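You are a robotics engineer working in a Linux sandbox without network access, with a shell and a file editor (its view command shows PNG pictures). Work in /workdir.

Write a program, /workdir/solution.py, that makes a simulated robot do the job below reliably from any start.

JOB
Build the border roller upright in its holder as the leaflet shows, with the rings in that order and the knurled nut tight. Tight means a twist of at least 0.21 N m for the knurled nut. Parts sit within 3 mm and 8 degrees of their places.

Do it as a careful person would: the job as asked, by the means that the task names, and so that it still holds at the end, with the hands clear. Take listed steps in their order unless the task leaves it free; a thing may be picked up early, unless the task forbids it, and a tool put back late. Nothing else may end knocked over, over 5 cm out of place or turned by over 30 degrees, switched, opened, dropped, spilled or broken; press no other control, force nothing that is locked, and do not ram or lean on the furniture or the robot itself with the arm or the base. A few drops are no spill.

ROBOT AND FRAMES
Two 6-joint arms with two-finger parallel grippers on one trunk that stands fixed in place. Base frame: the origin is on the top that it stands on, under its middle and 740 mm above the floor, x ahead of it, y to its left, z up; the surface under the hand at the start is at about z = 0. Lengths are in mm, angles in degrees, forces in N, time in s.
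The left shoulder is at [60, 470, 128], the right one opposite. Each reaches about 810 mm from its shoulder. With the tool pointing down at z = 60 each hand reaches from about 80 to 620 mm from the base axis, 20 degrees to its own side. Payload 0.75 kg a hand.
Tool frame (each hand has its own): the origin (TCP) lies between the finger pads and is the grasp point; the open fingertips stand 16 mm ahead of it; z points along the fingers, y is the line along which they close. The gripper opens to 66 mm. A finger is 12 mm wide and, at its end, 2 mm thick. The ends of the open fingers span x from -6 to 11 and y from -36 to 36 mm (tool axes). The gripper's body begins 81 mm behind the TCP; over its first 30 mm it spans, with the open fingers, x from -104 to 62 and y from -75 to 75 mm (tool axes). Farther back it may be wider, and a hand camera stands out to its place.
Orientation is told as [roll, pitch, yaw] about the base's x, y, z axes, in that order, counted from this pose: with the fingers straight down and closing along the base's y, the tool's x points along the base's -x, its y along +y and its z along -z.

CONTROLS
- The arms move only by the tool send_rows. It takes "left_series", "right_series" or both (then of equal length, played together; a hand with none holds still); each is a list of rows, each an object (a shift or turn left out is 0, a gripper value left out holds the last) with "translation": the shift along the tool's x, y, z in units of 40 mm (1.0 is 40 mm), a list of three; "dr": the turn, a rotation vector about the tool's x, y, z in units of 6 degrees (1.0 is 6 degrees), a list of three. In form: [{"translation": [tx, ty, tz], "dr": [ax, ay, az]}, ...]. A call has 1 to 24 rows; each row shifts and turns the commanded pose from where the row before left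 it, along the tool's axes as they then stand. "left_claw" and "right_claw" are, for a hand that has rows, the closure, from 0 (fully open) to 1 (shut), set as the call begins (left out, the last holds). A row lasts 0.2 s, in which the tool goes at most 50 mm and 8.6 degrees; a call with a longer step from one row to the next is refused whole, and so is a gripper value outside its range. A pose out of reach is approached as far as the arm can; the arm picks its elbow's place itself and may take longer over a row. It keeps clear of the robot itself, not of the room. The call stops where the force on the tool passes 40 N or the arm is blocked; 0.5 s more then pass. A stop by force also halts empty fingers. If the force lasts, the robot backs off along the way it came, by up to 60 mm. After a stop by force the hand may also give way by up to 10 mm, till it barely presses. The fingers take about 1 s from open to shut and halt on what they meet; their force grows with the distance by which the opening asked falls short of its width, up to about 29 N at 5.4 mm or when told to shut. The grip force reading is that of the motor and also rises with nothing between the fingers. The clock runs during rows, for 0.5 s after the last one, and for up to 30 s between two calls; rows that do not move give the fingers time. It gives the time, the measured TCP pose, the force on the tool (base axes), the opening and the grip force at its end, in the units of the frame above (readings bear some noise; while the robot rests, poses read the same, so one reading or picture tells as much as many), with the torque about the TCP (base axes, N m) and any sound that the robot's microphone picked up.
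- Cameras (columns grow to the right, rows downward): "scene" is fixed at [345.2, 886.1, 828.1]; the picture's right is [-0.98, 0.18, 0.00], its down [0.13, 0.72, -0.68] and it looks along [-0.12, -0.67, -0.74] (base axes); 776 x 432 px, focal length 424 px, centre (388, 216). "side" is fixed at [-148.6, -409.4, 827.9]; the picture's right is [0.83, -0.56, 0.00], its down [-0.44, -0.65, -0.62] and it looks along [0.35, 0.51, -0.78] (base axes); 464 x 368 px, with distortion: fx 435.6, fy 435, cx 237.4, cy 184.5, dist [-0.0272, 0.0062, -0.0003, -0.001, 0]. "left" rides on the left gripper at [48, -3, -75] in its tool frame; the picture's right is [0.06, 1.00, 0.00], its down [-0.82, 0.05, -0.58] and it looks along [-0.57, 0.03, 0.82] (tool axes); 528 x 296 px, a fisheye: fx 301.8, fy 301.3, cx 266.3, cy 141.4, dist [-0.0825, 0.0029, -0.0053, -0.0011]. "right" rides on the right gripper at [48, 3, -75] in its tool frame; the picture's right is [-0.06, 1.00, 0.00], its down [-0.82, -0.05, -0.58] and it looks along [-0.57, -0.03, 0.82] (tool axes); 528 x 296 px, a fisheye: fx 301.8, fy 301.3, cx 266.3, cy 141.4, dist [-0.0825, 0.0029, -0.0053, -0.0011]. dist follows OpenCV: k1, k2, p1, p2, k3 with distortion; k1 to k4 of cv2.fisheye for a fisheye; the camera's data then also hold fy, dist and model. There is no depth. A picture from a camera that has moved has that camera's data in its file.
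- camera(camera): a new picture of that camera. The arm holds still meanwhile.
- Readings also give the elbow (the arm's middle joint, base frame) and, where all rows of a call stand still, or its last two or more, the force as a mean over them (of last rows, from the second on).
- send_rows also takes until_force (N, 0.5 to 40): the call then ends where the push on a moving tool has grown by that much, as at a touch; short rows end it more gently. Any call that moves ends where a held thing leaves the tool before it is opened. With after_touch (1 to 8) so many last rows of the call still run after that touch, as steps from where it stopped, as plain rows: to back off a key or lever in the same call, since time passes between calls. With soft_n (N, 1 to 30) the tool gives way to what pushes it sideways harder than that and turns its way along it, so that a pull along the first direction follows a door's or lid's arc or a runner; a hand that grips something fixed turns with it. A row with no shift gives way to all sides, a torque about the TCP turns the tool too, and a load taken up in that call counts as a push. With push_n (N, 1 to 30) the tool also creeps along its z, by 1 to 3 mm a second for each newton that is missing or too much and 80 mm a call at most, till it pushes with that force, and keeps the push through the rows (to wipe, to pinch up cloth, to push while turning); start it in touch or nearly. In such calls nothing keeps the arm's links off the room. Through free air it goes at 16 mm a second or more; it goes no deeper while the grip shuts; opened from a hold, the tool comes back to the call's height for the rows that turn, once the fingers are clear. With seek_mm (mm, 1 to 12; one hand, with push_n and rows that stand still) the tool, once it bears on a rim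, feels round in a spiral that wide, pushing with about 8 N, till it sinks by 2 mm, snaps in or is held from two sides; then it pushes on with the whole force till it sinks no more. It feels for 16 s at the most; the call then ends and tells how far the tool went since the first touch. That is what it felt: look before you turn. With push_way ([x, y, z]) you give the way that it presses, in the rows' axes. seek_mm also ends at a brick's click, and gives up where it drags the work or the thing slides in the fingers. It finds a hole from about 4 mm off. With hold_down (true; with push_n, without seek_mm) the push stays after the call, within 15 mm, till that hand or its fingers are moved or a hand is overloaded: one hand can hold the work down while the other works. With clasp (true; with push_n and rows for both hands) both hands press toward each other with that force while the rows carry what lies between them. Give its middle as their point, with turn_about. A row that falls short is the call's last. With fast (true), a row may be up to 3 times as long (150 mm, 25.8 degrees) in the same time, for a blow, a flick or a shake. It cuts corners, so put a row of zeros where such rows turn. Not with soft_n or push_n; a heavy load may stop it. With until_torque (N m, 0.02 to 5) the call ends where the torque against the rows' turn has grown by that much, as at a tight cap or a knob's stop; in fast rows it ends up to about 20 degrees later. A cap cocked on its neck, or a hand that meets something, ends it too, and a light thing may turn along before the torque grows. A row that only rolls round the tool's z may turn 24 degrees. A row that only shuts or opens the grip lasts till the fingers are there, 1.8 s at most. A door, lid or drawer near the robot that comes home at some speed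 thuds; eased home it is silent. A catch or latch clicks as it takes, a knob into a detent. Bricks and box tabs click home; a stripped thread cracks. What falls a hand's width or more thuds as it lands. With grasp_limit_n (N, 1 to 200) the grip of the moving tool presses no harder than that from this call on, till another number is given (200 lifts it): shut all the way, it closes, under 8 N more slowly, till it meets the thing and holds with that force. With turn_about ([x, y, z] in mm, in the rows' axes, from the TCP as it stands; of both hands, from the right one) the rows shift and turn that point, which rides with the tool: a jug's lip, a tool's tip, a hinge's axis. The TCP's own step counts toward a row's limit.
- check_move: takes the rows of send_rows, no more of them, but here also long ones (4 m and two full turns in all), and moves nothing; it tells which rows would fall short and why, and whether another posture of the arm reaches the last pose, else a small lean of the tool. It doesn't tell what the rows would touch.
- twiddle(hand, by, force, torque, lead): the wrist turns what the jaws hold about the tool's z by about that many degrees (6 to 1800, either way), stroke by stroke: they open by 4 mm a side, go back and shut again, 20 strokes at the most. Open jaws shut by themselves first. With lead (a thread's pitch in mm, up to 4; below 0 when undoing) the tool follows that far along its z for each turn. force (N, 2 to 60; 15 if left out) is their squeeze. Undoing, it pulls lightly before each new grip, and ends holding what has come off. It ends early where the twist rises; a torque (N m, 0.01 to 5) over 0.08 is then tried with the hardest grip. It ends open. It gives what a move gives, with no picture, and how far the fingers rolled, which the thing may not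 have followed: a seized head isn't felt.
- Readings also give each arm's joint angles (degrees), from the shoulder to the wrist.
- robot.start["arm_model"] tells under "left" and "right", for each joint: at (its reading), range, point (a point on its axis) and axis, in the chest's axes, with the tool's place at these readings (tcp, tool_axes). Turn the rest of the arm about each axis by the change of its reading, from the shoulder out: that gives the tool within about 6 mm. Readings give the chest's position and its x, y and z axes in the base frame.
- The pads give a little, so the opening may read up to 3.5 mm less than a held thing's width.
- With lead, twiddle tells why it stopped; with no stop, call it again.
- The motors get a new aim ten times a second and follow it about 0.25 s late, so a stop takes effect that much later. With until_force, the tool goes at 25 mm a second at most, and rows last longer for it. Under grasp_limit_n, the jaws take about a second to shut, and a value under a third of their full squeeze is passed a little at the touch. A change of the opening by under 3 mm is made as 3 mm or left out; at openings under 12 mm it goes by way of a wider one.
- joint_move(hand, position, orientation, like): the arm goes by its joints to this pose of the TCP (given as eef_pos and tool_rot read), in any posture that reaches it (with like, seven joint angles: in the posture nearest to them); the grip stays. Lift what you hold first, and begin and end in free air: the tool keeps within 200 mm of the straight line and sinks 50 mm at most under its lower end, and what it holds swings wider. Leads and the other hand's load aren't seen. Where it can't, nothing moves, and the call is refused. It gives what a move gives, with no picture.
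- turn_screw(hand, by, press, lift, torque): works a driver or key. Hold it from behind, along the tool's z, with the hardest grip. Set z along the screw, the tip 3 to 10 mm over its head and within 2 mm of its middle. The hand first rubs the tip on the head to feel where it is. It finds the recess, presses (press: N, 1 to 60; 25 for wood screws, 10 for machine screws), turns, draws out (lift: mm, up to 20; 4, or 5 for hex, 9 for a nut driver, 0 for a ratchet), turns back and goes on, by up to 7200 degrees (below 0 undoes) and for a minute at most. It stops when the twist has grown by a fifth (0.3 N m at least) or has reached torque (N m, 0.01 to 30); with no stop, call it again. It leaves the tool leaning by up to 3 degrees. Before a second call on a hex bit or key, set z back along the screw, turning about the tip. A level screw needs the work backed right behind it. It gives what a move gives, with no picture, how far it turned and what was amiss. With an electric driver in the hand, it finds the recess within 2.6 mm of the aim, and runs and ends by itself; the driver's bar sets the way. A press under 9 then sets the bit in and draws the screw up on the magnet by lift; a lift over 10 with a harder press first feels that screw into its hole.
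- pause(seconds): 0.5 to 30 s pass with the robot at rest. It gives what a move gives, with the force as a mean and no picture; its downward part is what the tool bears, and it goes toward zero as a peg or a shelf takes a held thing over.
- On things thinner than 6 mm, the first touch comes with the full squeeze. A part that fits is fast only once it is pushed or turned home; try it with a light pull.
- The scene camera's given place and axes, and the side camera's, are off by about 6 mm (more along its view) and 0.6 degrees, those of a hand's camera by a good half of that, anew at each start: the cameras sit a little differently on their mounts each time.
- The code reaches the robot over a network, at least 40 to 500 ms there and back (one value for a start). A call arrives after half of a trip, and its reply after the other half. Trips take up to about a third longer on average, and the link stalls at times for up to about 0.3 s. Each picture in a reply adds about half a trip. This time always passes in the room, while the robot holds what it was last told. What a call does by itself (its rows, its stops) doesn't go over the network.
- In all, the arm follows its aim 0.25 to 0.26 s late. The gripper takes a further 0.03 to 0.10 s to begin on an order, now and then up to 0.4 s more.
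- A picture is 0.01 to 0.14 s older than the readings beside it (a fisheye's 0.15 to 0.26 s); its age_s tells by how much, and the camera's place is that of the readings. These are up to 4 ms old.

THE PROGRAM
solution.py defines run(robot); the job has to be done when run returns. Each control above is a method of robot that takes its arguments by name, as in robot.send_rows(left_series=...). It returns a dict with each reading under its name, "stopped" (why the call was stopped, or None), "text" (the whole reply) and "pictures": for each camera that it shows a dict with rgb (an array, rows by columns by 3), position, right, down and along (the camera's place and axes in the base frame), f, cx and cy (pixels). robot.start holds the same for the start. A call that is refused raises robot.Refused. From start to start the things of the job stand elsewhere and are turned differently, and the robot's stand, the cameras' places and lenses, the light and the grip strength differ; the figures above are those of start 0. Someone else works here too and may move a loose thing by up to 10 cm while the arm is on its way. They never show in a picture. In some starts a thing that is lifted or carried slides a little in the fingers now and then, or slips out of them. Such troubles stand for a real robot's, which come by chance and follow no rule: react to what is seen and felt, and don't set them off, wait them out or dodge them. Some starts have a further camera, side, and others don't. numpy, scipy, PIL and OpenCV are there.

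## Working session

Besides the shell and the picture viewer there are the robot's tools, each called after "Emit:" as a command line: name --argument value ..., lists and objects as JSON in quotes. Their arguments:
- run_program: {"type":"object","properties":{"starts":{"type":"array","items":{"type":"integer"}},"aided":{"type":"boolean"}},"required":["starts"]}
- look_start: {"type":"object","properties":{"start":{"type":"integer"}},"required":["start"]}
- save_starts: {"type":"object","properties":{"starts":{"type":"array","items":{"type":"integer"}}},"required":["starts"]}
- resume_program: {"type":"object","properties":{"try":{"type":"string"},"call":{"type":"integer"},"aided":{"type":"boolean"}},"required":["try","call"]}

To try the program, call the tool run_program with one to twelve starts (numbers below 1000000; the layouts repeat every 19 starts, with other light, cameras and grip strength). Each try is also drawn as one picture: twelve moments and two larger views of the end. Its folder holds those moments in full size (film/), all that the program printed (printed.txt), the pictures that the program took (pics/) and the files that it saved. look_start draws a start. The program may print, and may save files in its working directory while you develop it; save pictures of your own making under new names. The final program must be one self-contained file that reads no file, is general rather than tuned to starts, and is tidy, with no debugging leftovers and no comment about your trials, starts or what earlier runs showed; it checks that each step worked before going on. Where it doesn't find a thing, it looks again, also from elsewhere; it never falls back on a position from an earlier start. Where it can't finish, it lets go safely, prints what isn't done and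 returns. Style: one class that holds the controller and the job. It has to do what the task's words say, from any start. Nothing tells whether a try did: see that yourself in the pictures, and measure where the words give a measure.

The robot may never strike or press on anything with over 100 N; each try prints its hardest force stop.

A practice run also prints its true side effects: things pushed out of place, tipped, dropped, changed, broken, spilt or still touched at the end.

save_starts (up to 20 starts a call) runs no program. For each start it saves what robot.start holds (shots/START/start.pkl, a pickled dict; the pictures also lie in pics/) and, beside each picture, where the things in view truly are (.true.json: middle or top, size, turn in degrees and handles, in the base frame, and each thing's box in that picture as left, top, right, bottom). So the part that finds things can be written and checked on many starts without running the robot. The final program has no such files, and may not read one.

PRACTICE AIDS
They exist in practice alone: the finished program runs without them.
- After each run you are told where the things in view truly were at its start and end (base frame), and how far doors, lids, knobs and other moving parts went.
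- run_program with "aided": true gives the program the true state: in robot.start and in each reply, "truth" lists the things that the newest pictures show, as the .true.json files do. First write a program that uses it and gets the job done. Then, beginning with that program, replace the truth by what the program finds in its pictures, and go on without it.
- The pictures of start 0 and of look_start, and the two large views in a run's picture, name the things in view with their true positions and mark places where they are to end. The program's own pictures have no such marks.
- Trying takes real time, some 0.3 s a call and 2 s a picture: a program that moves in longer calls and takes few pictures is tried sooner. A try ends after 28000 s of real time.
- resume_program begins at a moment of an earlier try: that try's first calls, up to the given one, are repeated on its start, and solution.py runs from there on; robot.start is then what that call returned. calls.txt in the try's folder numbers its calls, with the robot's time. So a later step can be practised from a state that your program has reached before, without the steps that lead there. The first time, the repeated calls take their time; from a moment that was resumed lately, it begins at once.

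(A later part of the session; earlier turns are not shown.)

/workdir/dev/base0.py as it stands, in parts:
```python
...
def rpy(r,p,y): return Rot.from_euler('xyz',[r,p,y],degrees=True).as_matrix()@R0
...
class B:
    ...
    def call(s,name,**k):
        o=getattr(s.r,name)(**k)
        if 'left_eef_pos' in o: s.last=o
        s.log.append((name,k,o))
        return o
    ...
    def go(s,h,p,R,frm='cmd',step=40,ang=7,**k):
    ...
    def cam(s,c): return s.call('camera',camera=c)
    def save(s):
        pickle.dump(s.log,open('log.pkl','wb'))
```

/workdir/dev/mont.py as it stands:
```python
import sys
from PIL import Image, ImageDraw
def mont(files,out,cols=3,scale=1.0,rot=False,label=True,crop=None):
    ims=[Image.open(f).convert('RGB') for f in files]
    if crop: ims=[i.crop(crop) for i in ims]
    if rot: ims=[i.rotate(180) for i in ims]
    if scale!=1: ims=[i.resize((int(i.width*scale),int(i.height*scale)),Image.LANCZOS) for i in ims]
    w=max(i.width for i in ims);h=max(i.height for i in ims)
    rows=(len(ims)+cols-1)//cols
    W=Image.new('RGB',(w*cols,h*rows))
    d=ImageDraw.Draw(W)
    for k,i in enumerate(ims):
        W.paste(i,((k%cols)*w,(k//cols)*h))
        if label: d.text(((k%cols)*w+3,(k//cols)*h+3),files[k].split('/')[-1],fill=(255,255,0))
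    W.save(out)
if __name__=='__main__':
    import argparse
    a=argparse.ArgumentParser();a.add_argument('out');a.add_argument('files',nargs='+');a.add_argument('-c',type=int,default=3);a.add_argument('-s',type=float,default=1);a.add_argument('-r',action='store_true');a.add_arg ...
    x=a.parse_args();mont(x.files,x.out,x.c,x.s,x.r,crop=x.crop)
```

Emit:
run_program --starts '[0]' --aided true

```text
start 0: the program ran to its end; ended at 37 s after 34 calls; force stops 0; side effects: none; picture: runs/003_start0/film.png
truly, at the start (base frame, mm): spindle middle [196.0, 83.0, 79.0], turned 65.0 degrees; end disc middle [270.0, 19.0, 5.0], turned 150.0 degrees; dot ring middle [203.0, 258.0, 8.0], turned -29.0 degrees; spacer middle [514.0, -47.0, 5.0], turned 154.0 degrees; diamond ring middle [521.0, -121.0, 8.0], turned -112.0 degrees; spacer middle [416.0, 412.0, 5.0], turned -1.0 degrees; bar ring middle [151.0, -198.0, 8.0], turned 150.0 degrees; spacer middle [178.0, 589.0, 5.0], turned -79.0 degrees; cross ring middle [397.0, 205.0, 8.0], turned -103.0 degrees; end disc middle [245.0, -78.0, 5.0], turned -172.0 degrees; knurled nut middle [326.0, -118.0, 6.0], turned 175.0 degrees; spindle block middle [360.0, 300.0, 16.0], turned -90.0 degrees; leaflet middle [575.0, 213.0, 133.0], turned -91.0 degrees; sealed dye bottle middle [650.0, -250.0, 55.0], turned -93.0 degrees; sealed dye bottle middle [638.0, -315.0, 55.0], turned -92.0 degrees; sealed dye bottle middle [650.0, -380.0, 55.0], turned -84.0 degrees
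truly, at the end (base frame, mm): spindle middle [196.0, 83.0, 79.0], turned 65.0 degrees; end disc middle [270.0, 19.0, 5.0], turned 150.0 degrees; dot ring middle [203.0, 258.0, 8.0], turned -29.0 degrees; spacer middle [514.0, -47.0, 5.0], turned 154.0 degrees; diamond ring middle [521.0, -121.0, 8.0], turned -112.0 degrees; spacer middle [416.0, 412.0, 5.0], turned -1.0 degrees; bar ring middle [151.0, -198.0, 8.0], turned 150.0 degrees; spacer middle [178.0, 589.0, 5.0], turned -79.0 degrees; cross ring middle [397.0, 205.0, 8.0], turned -103.0 degrees; end disc middle [231.0, -73.0, 5.0], turned -151.0 degrees; knurled nut middle [326.0, -118.0, 6.0], turned 175.0 degrees; spindle block middle [360.0, 300.0, 16.0], turned -90.0 degrees; sealed dye bottle middle [638.0, -315.0, 55.0], turned -92.0 degrees; sealed dye bottle middle [650.0, -250.0, 55.0], turned -93.0 degrees; sealed dye bottle middle [650.0, -380.0, 55.0], turned -84.0 degrees; sealed dye bottle middle [638.0, -445.0, 55.0], turned -99.0 degrees
0. 0. 0.] got [303.4, -296.0, 258.0] [0.1, 0.1, -0.2] F [7.9, 5.9, 3.3] t 1.8 None []
left want [330. 213. 260.] [0. 0. 0.] got [331.3, 211.3, 257.6] [0.2, 0.2, -0.1] F [9.0, -9.4, 6.2] t 2.9 None []
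left want [262.8 157.  138.6] [ 0. 25.  0.] got [266.0, 157.0, 143.8] [-0.4, 24.0, -0.1] F [1.8, -1.1, 5.0] t 4.3 None []
left want [273.  158.8  79.5] [ 0. 25.  0.] got [274.2, 156.6, 84.7] [-0.6, 24.3, -0.3] F [1.5, -1.9, 3.8] t 5.4 None []
left want [261.8 159.2  57.5] [0. 0. 0.] got [262.8, 158.2, 54.4] [0.4, 0.7, -0.1] F [6.3, -9.2, -1.6] t 6.9 None []
left want [330. 213. 200.] [0. 0. 0.] got [329.8, 212.0, 191.6] [0.7, 0.9, -0.1] F [0.8, -0.7, -5.8] t 8.6 None []
left want [378.7 204.4  41.1] [0. 5. 0.] got [379.1, 203.3, 45.1] [0.2, 4.9, -0.3] F [-5.1, 4.0, 1.9] t 10.2 None []
left want [388.4 204.4  45.8] [ 0. 25.  0.] got [387.7, 203.5, 48.5] [-0.1, 24.5, -0.1] F [-11.4, 6.8, 1.2] t 11.5 None []
left want [330. 300. 200.] [0. 0. 0.] got [331.3, 297.8, 198.7] [-0.5, 0.1, -0.2] F [6.9, -5.1, 2.1] t 13.2 None []
left want [400.2 411.6  30.8] [0. 5. 0.] got [401.4, 408.7, 33.3] [-0.7, 4.4, 0.0] F [2.1, -0.3, 4.3] t 15.0 None []
left want [330. 300. 260.] [0. 0. 0.] got [331.4, 300.5, 255.3] [0.0, 0.8, -0.1] F [1.0, -0.7, -5.9] t 17.1 None []
left want [195.1 109.1 181.6] [  0.   0. -90.] got [194.5, 113.3, 182.5] [0.4, 0.3, -89.8] F [-4.0, 9.5, -4.0] t 20.5 None []
left want [200. 250. 200.] [  0.   0. -90.] got [201.5, 249.4, 200.2] [0.5, -0.1, -90.2] F [3.8, -6.6, 2.5] t 22.0 None []
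left want [195.1 123.8 133.9] [ -0. -45. -90.] got [195.5, 123.5, 139.6] [0.7, -45.5, -90.9] F [2.6, -0.5, 4.5] t 24.2 None []
left want [193.  192.6  96.3] [ -0. -45. -90.] got [194.3, 190.9, 98.2] [0.7, -45.1, -90.7] F [5.3, -6.6, -1.0] t 25.3 None []
left want [194.5 141.2  42.8] [  0. -35. -90.] got [191.7, 146.6, 44.1] [0.1, -35.5, -89.9] F [-3.3, 6.5, 0.1] t 26.4 None []
left want [200. 300. 260.] [0. 0. 0.] got [199.4, 300.7, 257.9] [0.0, -0.3, -0.3] F [-2.9, 3.5, -5.4] t 29.9 None []
right want [ 310.2 -117.6   32.8] [0. 5. 0.] got [308.5, -121.2, 35.0] [-0.1, 4.6, 0.0] F [-4.9, -7.8, 1.9] t 32.1 None []
right want [ 318.3 -117.6   36.9] [ 0. 25.  0.] got [318.9, -118.5, 38.6] [0.4, 24.4, 0.2] F [-7.3, -8.8, 0.9] t 33.4 None []
right want [229.2 -77.6  30.8] [0. 5. 0.] got [229.1, -76.9, 29.2] [-0.1, 5.2, -0.1] F [5.1, 11.1, -1.2] t 34.7 None []
right want [ 300. -300.  260.] [0. 0. 0.] got [297.3, -299.2, 253.5] [-0.1, 0.6, -0.2] F [0.3, 0.4, -5.6] t 37.2 None []
```

```bash
cd /workdir/runs/003_start0/pics; python3 ../../../dev/mont.py /tmp/m.png $(ls *.png | grep -v ^000) -r
```

```text
(no output)
```

View /tmp/m.png

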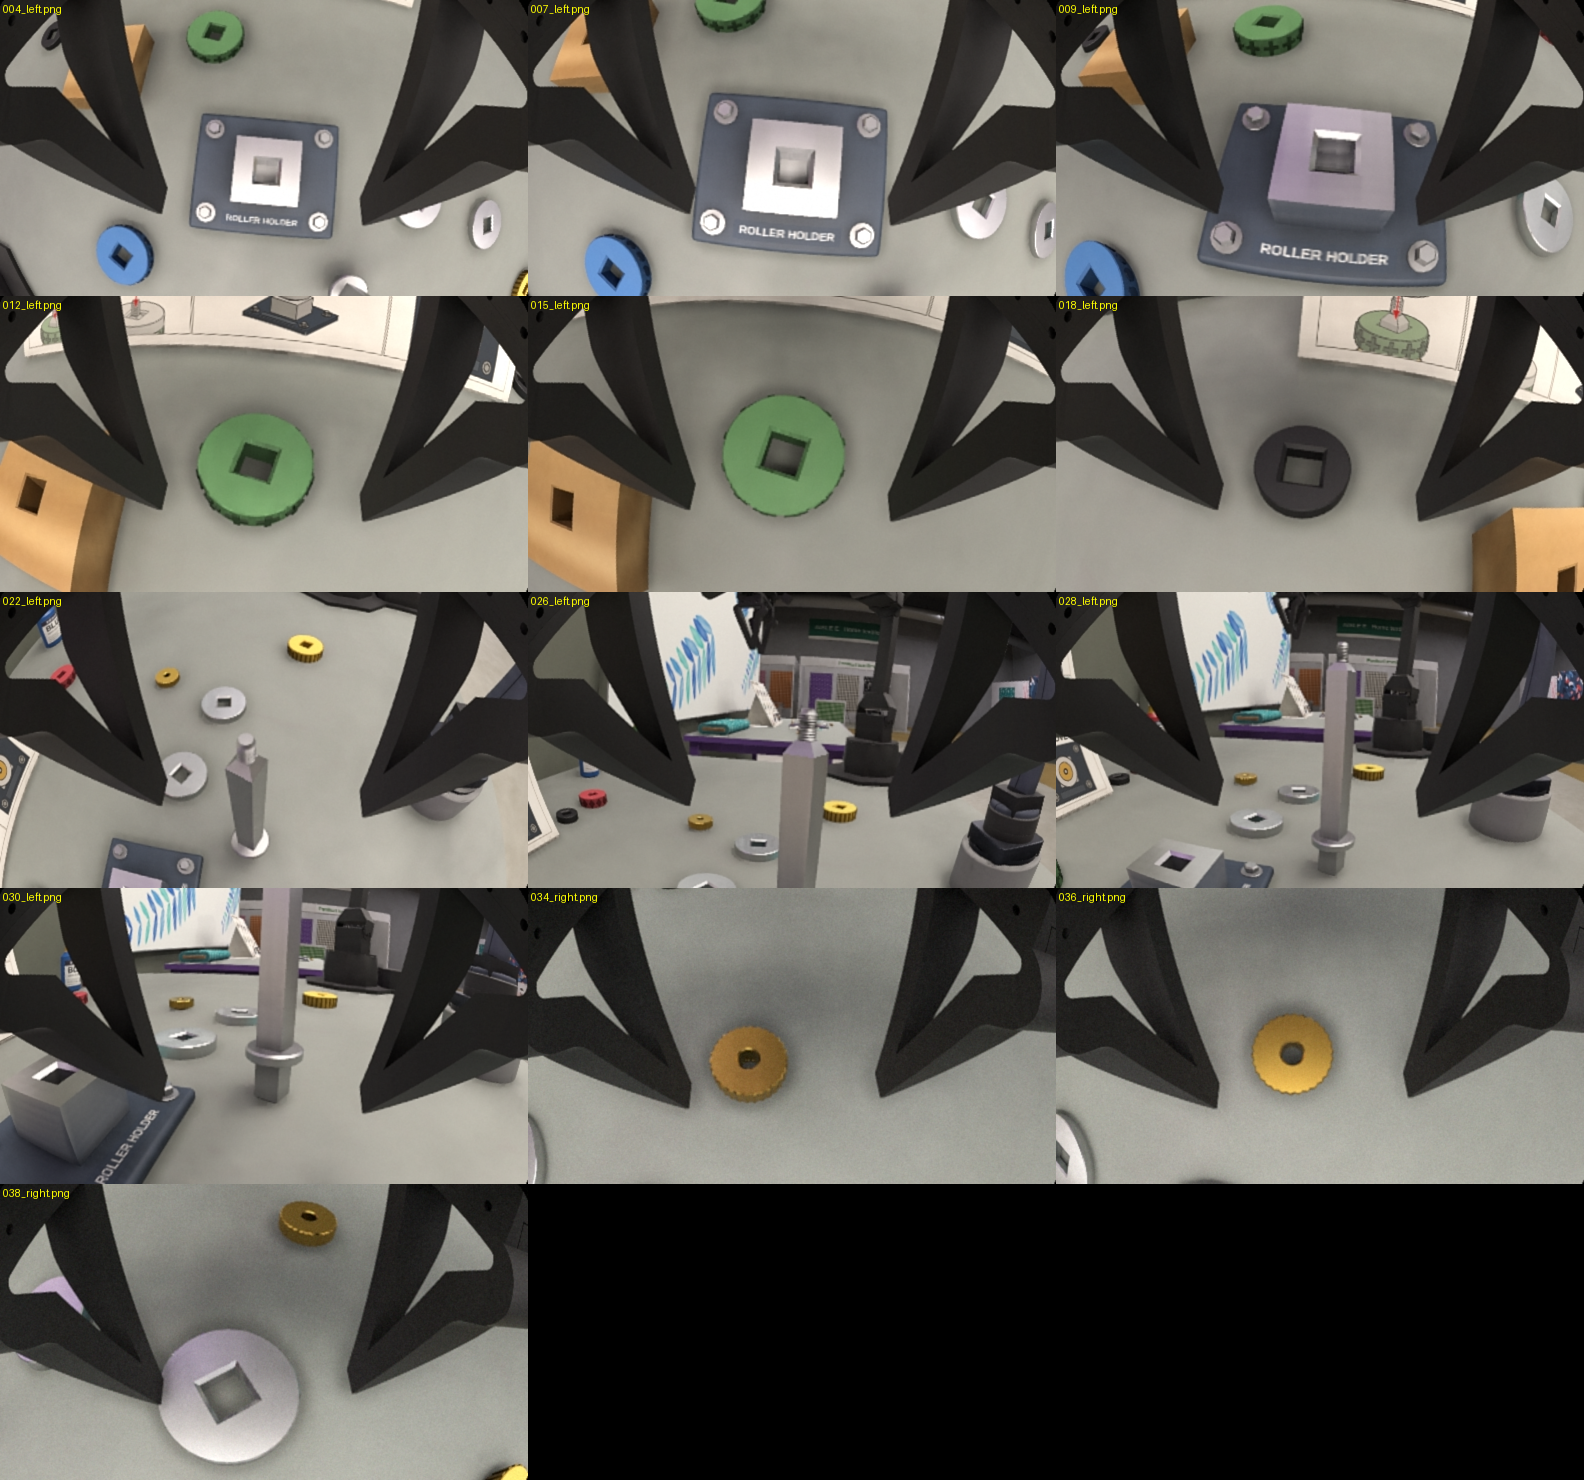

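```bash
cd /workdir/runs/003_start0; python3 -c "
import pickle
L=pickle.load(open('log.pkl','rb'))
for n,k,o in L[2:4]:
    print(n, str(o['truth'])[:1500]); print()
"; cat ../../shots/0/pics/000_left.true.json | head -c 2500; cd pics; python3 - <<'E'
from PIL import Image
a=Image.open('026_left.png').rotate(180).crop((230,100,320,220)).resize((540,720),Image.BICUBIC)
b=Image.open('030_left.png').rotate(180).crop((230,120,320,240)).resize((540,720),Image.BICUBIC)
c=Image.open('009_left.png').rotate(180).crop((235,100,325,220)).resize((540,720),Image.BICUBIC)
W=Image.new('RGB',(1620,720));W.paste(a,(0,0));W.paste(b,(540,0));W.paste(c,(1080,0));W.save('/tmp/m.png')
E
pip list 2>/dev/null | head -50; which gcc g++ cc; free -g
```

```text
send_rows [{'name': 'spindle', 'centre': [196.0, 83.0, 79.0], 'size': [30.0, 30.0, 157.0], 'yaw': 65.0, 'tilt': 0, 'foot_top_z': [0.0, 157.0]}, {'name': 'end disc', 'centre': [270.0, 19.0, 5.0], 'size': [51.0, 51.0, 10.0], 'yaw': 150.0, 'tilt': 0, 'foot_top_z': [0.0, 10.0]}, {'name': 'dot ring', 'centre': [203.0, 258.0, 8.0], 'size': [50.0, 50.0, 16.0], 'yaw': -29.0, 'tilt': 0, 'foot_top_z': [0.0, 16.0]}, {'name': 'spacer', 'centre': [514.0, -47.0, 5.0], 'size': [38.0, 38.0, 10.0], 'yaw': 154.0, 'tilt': 0, 'foot_top_z': [0.0, 10.0]}, {'name': 'diamond ring', 'centre': [521.0, -121.0, 8.0], 'size': [50.0, 50.0, 16.0], 'yaw': -112.0, 'tilt': 0, 'foot_top_z': [0.0, 16.0]}, {'name': 'spacer', 'centre': [416.0, 412.0, 5.0], 'size': [38.0, 38.0, 10.0], 'yaw': -1.0, 'tilt': 0, 'foot_top_z': [0.0, 10.0]}, {'name': 'bar ring', 'centre': [151.0, -198.0, 8.0], 'size': [50.0, 50.0, 16.0], 'yaw': 150.0, 'tilt': 0, 'foot_top_z': [0.0, 16.0]}, {'name': 'spacer', 'centre': [178.0, 589.0, 5.0], 'size': [38.0, 38.0, 10.0], 'yaw': -79.0, 'tilt': 0, 'foot_top_z':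 [0.0, 10.0]}, {'name': 'cross ring', 'centre': [397.0, 205.0, 8.0], 'size': [50.0, 50.0, 16.0], 'yaw': -103.0, 'tilt': 0, 'foot_top_z': [0.0, 16.0]}, {'name': 'end disc', 'centre': [245.0, -78.0, 5.0], 'size': [51.0, 51.0, 10.0], 'yaw': -172.0, 'tilt': 0, 'foot_top_z': [0.0, 10.0]}, {'name': 'knurled nut', 'centre': [326.0, -118.0, 6.0], 'size': [32.0, 32.0, 12.0], 'yaw': 175.0, 'tilt': 0, 'foot_top_z': [0.0, 13.0]}, {'name': 'spindle block', 'ce

camera [{'name': 'spindle', 'centre': [196.0, 83.0, 79.0], 'size': [30.0, 30.0, 157.0], 'yaw': 65.0, 'tilt': 0, 'foot_top_z': [0.0, 157.0]}, {'name': 'end disc', 'centre': [270.0, 19.0, 5.0], 'size': [51.0, 51.0, 10.0], 'yaw': 150.0, 'tilt': 0, 'foot_top_z': [0.0, 10.0]}, {'name': 'dot ring', 'centre': [203.0, 258.0, 8.0], 'size': [50.0, 50.0, 16.0], 'yaw': -29.0, 'tilt': 0, 'foot_top_z': [0.0, 16.0]}, {'name': 'spacer', 'centre': [514.0, -47.0, 5.0], 'size': [38.0, 38.0, 10.0], 'yaw': 154.0, 'tilt': 0, 'foot_top_z': [0.0, 10.0]}, {'name': 'diamond ring', 'centre': [521.0, -121.0, 8.0], 'size': [50.0, 50.0, 16.0], 'yaw': -112.0, 'tilt': 0, 'foot_top_z': [0.0, 16.0]}, {'name': 'spacer', 'centre': [416.0, 412.0, 5.0], 'size': [38.0, 38.0, 10.0], 'yaw': -1.0, 'tilt': 0, 'foot_top_z': [0.0, 10.0]}, {'name': 'bar ring', 'centre': [151.0, -198.0, 8.0], 'size': [50.0, 50.0, 16.0], 'yaw': 150.0, 'tilt': 0, 'foot_top_z': [0.0, 16.0]}, {'name': 'spacer', 'centre': [178.0, 589.0, 5.0], 'size': [38.0, 38.0, 10.0], 'yaw': -79.0, 'tilt': 0, 'foot_top_z': [0.0, 10.0]}, {'name': 'cross ring', 'centre': [397.0, 205.0, 8.0], 'size': [50.0, 50.0, 16.0], 'yaw': -103.0, 'tilt': 0, 'foot_top_z': [0.0, 16.0]}, {'name': 'end disc', 'centre': [245.0, -78.0, 5.0], 'size': [51.0, 51.0, 10.0], 'yaw': -172.0, 'tilt': 0, 'foot_top_z': [0.0, 10.0]}, {'name':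 'knurled nut', 'centre': [326.0, -118.0, 6.0], 'size': [32.0, 32.0, 12.0], 'yaw': 175.0, 'tilt': 0, 'foot_top_z': [0.0, 13.0]}, {'name': 'spindle block', 'ce

{"time_s": 0.0, "things": [{"name": "spindle", "centre": [196.0, 83.0, 79.0], "size": [30.0, 30.0, 157.0], "yaw": 65.0, "tilt": 0, "foot_top_z": [0.0, 157.0], "box": [144, -145, 240, -71]}, {"name": "end disc", "centre": [270.0, 19.0, 5.0], "size": [51.0, 51.0, 10.0], "yaw": 150.0, "tilt": 0, "foot_top_z": [0.0, 10.0], "box": [129, -55, 186, -2]}, {"name": "dot ring", "centre": [203.0, 258.0, 8.0], "size": [50.0, 50.0, 16.0], "yaw": -29.0, "tilt": 0, "foot_top_z": [0.0, 16.0], "box": [355, -93, 418, -39]}, {"name": "spacer", "centre": [514.0, -47.0, 5.0], "size": [38.0, 38.0, 10.0], "yaw": 154.0, "tilt": 0, "foot_top_z": [0.0, 10.0]}, {"name": "diamond ring", "centre": [521.0, -121.0, 8.0], "size": [50.0, 50.0, 16.0], "yaw": -112.0, "tilt": 0, "foot_top_z": [0.0, 16.0], "box": [80, 150, 101, 169]}, {"name": "spacer", "centre": [416.0, 412.0, 5.0], "size": [38.0, 38.0, 10.0], "yaw": -1.0, "tilt": 0, "foot_top_z": [0.0, 10.0], "box": [445, 103, 467, 122]}, {"name": "bar ring", "centre": [151.0, -198.0, 8.0], "size": [50.0, 50.0, 16.0], "yaw": 150.0, "tilt": 0, "foot_top_z": [0.0, 16.0], "box": [8, -100, 71, -31]}, {"name": "spacer", "centre": [178.0, 589.0, 5.0], "size": [38.0, 38.0, 10.0], "yaw": -79.0, "tilt": 0, "foot_top_z": [0.0, 10.0], "box": [531, -12, 551, 25]}, {"name": "cross ring", "centre": [397.0, 205.0, 8.0], "size": [50.0, 50.0, 16.0], "yaw": -103.0, "tilt": 0, "foot_top_z": [0.0, 16.0], "box": [296, 63, 343, 109]}, {"name": "end disc", "centre": [245.0, -78.0, 5.0], "size": [51.0, 51.0, 10.0], "yaw": -172.0, "tilt": 0, "foot_top_z": [0.0, 10.0], "box": [63, -63, 116, -7]}, {"name": "knurled nut", "centre":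 [326.0, -118.0, 6.0], "size": [32.0, 32.0, 12.0], "yaw": 175.0, "tilt": 0, "foot_top_z": [0.0, 13.0], "box": [53, 13, 80, 45]}, {"name": "spindle block", "centre": [360.0, 300.0, 16.0], "size": [70.0, 70.0, 32.0], "yaw": -90.0, "tilt": 0, "foot_top_z": [0.0, 32.0], "box": [365, 31, 446, 106]}, {"name": "leaflet", "centre": [575.0, 213.0, 133.0], "size": [420.0, 193.0, 265.0], "yaw": -91.0, "tilt": 0, "foot_top_z": [0.0, 265.0], "box": [88, 133, 482, 366]}, {"name": "sealed dye bottle", "centre": [650.0, -250.0, 55.0], "size": [48.0, 46.0, 110.0], "yaw": -93.0, "tilt": 0, "foot_top_z": [0.0, 110.0], "box": [26, 185, 75, 251]}, {"name": "sealed dye bottle", "centre": [638.0, -315.0, 55.0], "size": [48.0, 46.0, 110.0], "yaw": -92.0, "tilt": 0, "foot_top_z": [0.0, 110.0], "box": [8, 184, 52, 239]}, {"name": "sealed dye bottle", "centre": [650.0               total        used        free      shared  buff/cache   available
Mem:               3           0           3           0           0           3
Swap:              0           0           0which: no gcc in (/usr/local/sbin:/usr/local/bin:/usr/sbin:/usr/bin:/sbin:/bin)
which: no g++ in (/usr/local/sbin:/usr/local/bin:/usr/sbin:/usr/bin:/sbin:/bin)
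which: no cc in (/usr/local/sbin:/usr/local/bin:/usr/sbin:/usr/bin:/sbin:/bin)
```

View /tmp/m.png

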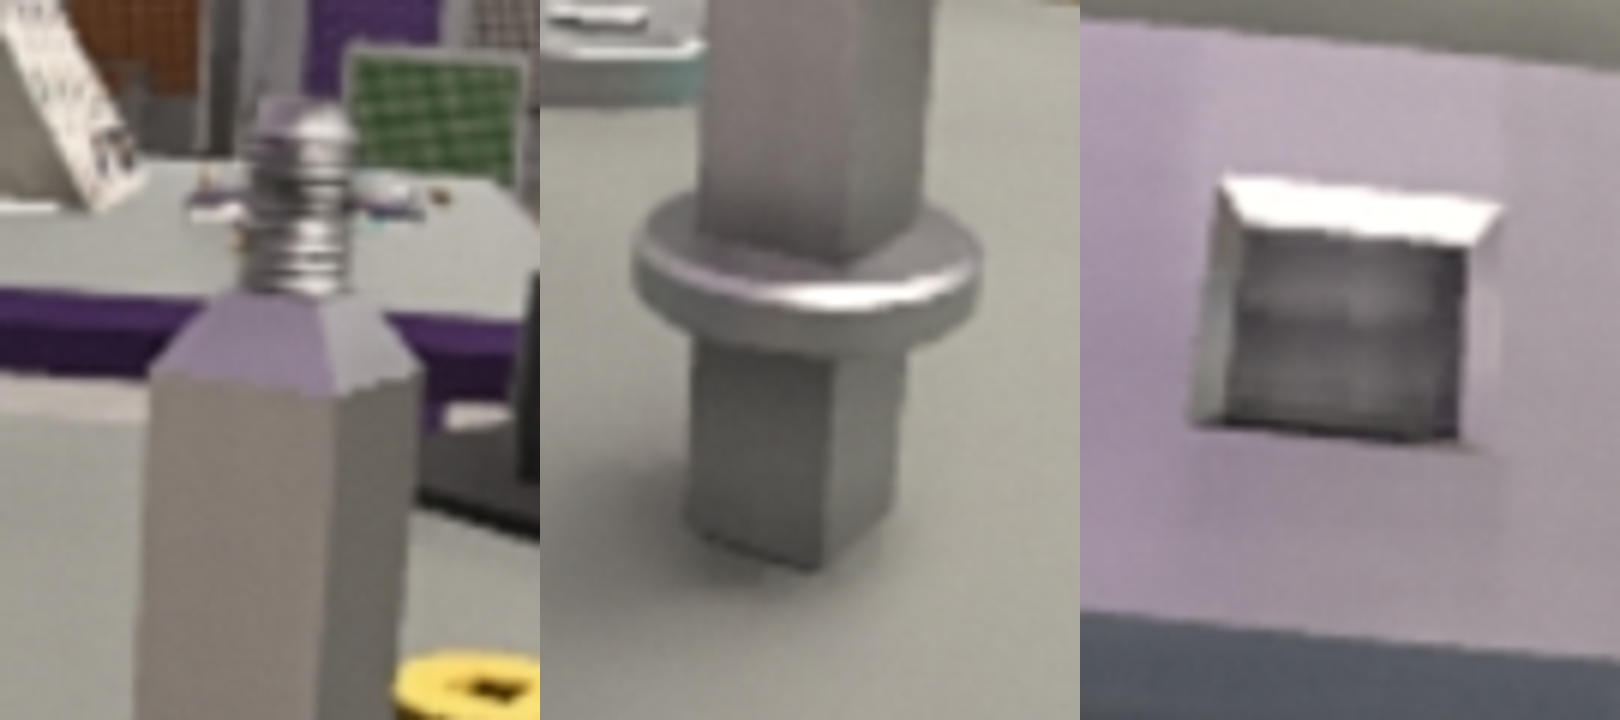

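```bash
cd /workdir/dev; cat > e3.py <<'E'
def campose_for(h,target,dist,yaw,elev,roll=0):
    R=rpy(roll,-(90-elev-35),0); R=Rot.from_euler('z',yaw,degrees=True).as_matrix()@R
    al=R@np.array([-0.57,0.03 if h=='left' else -0.03,0.82]); cp=np.array(target,float)-al*dist
    return cp-R@np.array([48,-3 if h=='left' else 3,-75.]),R
def run(robot):
    b=B(robot)
    H=np.array([328,-3,30.])
    rng=np.random.default_rng(0)
    for h,o,sg in (('left','right',1),('right','left',-1)):
        b.go(o,[250,-sg*380,260],rpy(0,0,0))
        P=np.array([328,-3,200.])
        b.go(h,P,rpy(0,0,0))
        if h=='left':
          for ax in range(3):
            e=np.eye(3)[ax]
            for k in list(range(1,9))+list(range(7,-9,-1))+list(range(-7,1)):
                b.go(h,P+e*k*1.5,rpy(0,0,0))
          for k in list(range(1,5))+list(range(3,-5,-1))+list(range(-3,1)):
                b.go(h,P,rpy(0,0,k*.5))
        for i in range(40):
            while True:
                tgt=H+np.r_[rng.uniform(-30,30,2),0]
                p,R=campose_for(h,tgt,rng.uniform(150,330),rng.uniform(-100,100)-sg*45,rng.uniform(50,95),rng.uniform(-15,15))
                w=p-R[:,2]*200
                if p[2]>85 and np.linalg.norm(w-[60,sg*470,128])<590 and p[0]<400: break
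            b.go(h,p,R); b.call('pause',seconds=0.5); b.cam(h)
        b.go(h,P,rpy(0,0,0))
    b.save()
E
cat base0.py e3.py > ../solution.py
```

```text
(no output)
```

Emit:
run_program --starts '[10]' --aided true

```text
start 10: the program ran to its end; ended at 409 s after 360 calls; force stops 0; side effects: none; picture: runs/004_start10/film.png
truly, at the start (base frame, mm): spindle middle [544.0, 226.0, 79.0], turned 119.0 degrees; end disc middle [461.0, -341.0, 5.0], turned -123.0 degrees; dot ring middle [250.0, 300.0, 8.0], turned 91.0 degrees; spacer middle [403.0, -54.0, 5.0], turned 88.0 degrees; diamond ring middle [323.0, -155.0, 8.0], turned 157.0 degrees; spacer middle [407.0, -153.0, 5.0], turned 39.0 degrees; bar ring middle [246.0, 76.0, 8.0], turned 174.0 degrees; spacer middle [378.0, 300.0, 5.0], turned -125.0 degrees; cross ring middle [175.0, 171.0, 8.0], turned 157.0 degrees; end disc middle [199.0, -68.0, 5.0], turned -50.0 degrees; knurled nut middle [287.0, -260.0, 6.0], turned -42.0 degrees; spindle block middle [410.0, 150.0, 16.0], turned -90.0 degrees; leaflet middle [630.0, -71.0, 133.0], turned -83.0 degrees
truly, at the end (base frame, mm): spindle middle [544.0, 226.0, 79.0], turned 119.0 degrees; end disc middle [461.0, -341.0, 5.0], turned -123.0 degrees; dot ring middle [250.0, 300.0, 8.0], turned 91.0 degrees; spacer middle [403.0, -54.0, 5.0], turned 88.0 degrees; diamond ring middle [329.0, -87.0, 8.0], turned -55.0 degrees; spacer middle [407.0, -153.0, 5.0], turned 39.0 degrees; bar ring middle [246.0, 76.0, 8.0], turned 174.0 degrees; spacer middle [378.0, 300.0, 5.0], turned -125.0 degrees; cross ring middle [175.0, 171.0, 8.0], turned 157.0 degrees; end disc middle [199.0, -68.0, 5.0], turned -50.0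 degrees; knurled nut middle [287.0, -260.0, 6.0], turned -42.0 degrees; spindle block middle [410.0, 150.0, 16.0], turned -90.0 degrees; leaflet middle [630.0, -71.0, 133.0], turned -83.0 degrees
right want [308.6   1.  144.9] [  3.2  16.7 -55. ] got [337.6, -70.3, 68.3] [2.2, 13.5, -118.7] F [8.5, 10.2, -0.9] t 336.7 None []
right want [332.4   5.6 157.5] [  0.7  38.4 -45.8] got [352.9, -89.8, 81.1] [-0.7, 35.4, -109.8] F [9.3, 7.6, -2.9] t 339.2 None []
right want [ 284.4 -106.4  200.1] [ 4.3  0.5 57.9] got [232.0, -98.0, 131.4] [2.4, 1.9, -6.3] F [-2.8, -6.7, -3.8] t 344.1 None []
right want [316.8 -31.4 206.8] [ -8.2  23.3 133. ] got [315.2, -92.7, 139.0] [-6.9, 25.3, 69.2] F [-8.4, -16.0, -4.5] t 348.2 None []
right want [292.4  19.7 137.7] [  9.   25.7 -40.3] got [344.1, -53.1, 68.1] [7.8, 24.8, -117.7] F [1.1, 1.8, -1.5] t 355.5 None []
right want [293.2   9.3 184.1] [ 10.7  20.3 -50.7] got [334.4, -57.7, 105.3] [10.0, 18.7, -127.5] F [0.9, 1.0, -6.1] t 357.5 None []
right want [250.5 -40.8  97.3] [ 9.8 -4.4 21. ] got [323.7, -51.8, 102.2] [12.5, 15.5, -114.3] F [-5.5, -11.2, -1.9] t 359.8 None []
right want [341.9 -87.6 177.9] [ -7.    8.1 115. ] got [322.2, -49.5, 101.6] [12.9, 15.8, -113.4] F [2.2, 3.8, 2.2] t 361.7 None []
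right want [293.9   7.1  98.4] [ -9.5  19.9 -46.7] got [310.1, -144.4, 34.3] [-31.7, 17.4, 77.5] F [-7.5, -16.4, 28.6] t 368.2 None []
right want [302.2  17.5 117.5] [  5.   38.7 -36. ] got [288.4, -147.5, 27.9] [-21.8, 37.3, 75.1] F [-4.0, -11.3, 1.6] t 370.7 None []
right want [348.5 -28.4  97.2] [ -3.2  13.8 113.4] got [343.2, -92.8, 36.3] [16.9, 26.6, -120.2] F [10.3, -7.1, 23.7] t 376.9 None []
right want [284.3 -68.1 177.4] [ 3.4 18.3 58.7] got [338.9, -109.8, 98.8] [9.7, 37.9, -170.0] F [0.5, -1.0, -6.5] t 380.3 None []
right want [291.2   1.3 144.5] [ 1.8  8.8 -3.7] got [295.6, -144.4, 57.2] [-15.7, 21.5, 119.7] F [2.2, 7.9, 0.3] t 383.8 None []
right want [241.5 -42.8 174.3] [-6.1 -0.1 35.9] got [344.7, -160.2, 100.0] [-9.2, 19.8, 163.5] F [1.0, 2.6, -5.5] t 386.7 None []
right want [311.3 -30.9  90. ] [-7.9 -4.1 98.8] got [331.8, -114.5, 20.2] [8.2, 10.0, -132.2] F [-8.6, -15.2, 15.0] t 390.2 None []
right want [339.9 -19.8 111.8] [-10.9  31.7 115.4] got [303.9, -98.1, 19.3] [12.4, 35.9, -105.8] F [6.0, 5.8, -3.5] t 393.1 None []
right want [248.8 -22.6 194.9] [10.4  4.7 -1.4] got [319.9, -163.2, 122.6] [-5.0, 18.1, 123.2] F [-5.0, -9.5, -2.5] t 398.5 None []
right want [343.  -68.9 148.1] [ -4.9  16.1 116.8] got [317.7, -63.6, 67.3] [16.0, 21.2, -109.3] F [-5.3, -8.6, 1.0] t 403.8 None []
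right want [328.  -3. 200.] [0. 0. 0.] got [260.2, -113.1, 94.1] [-13.8, 14.7, 125.6] F [0.2, 0.5, -6.6] t 409.0 None []
```

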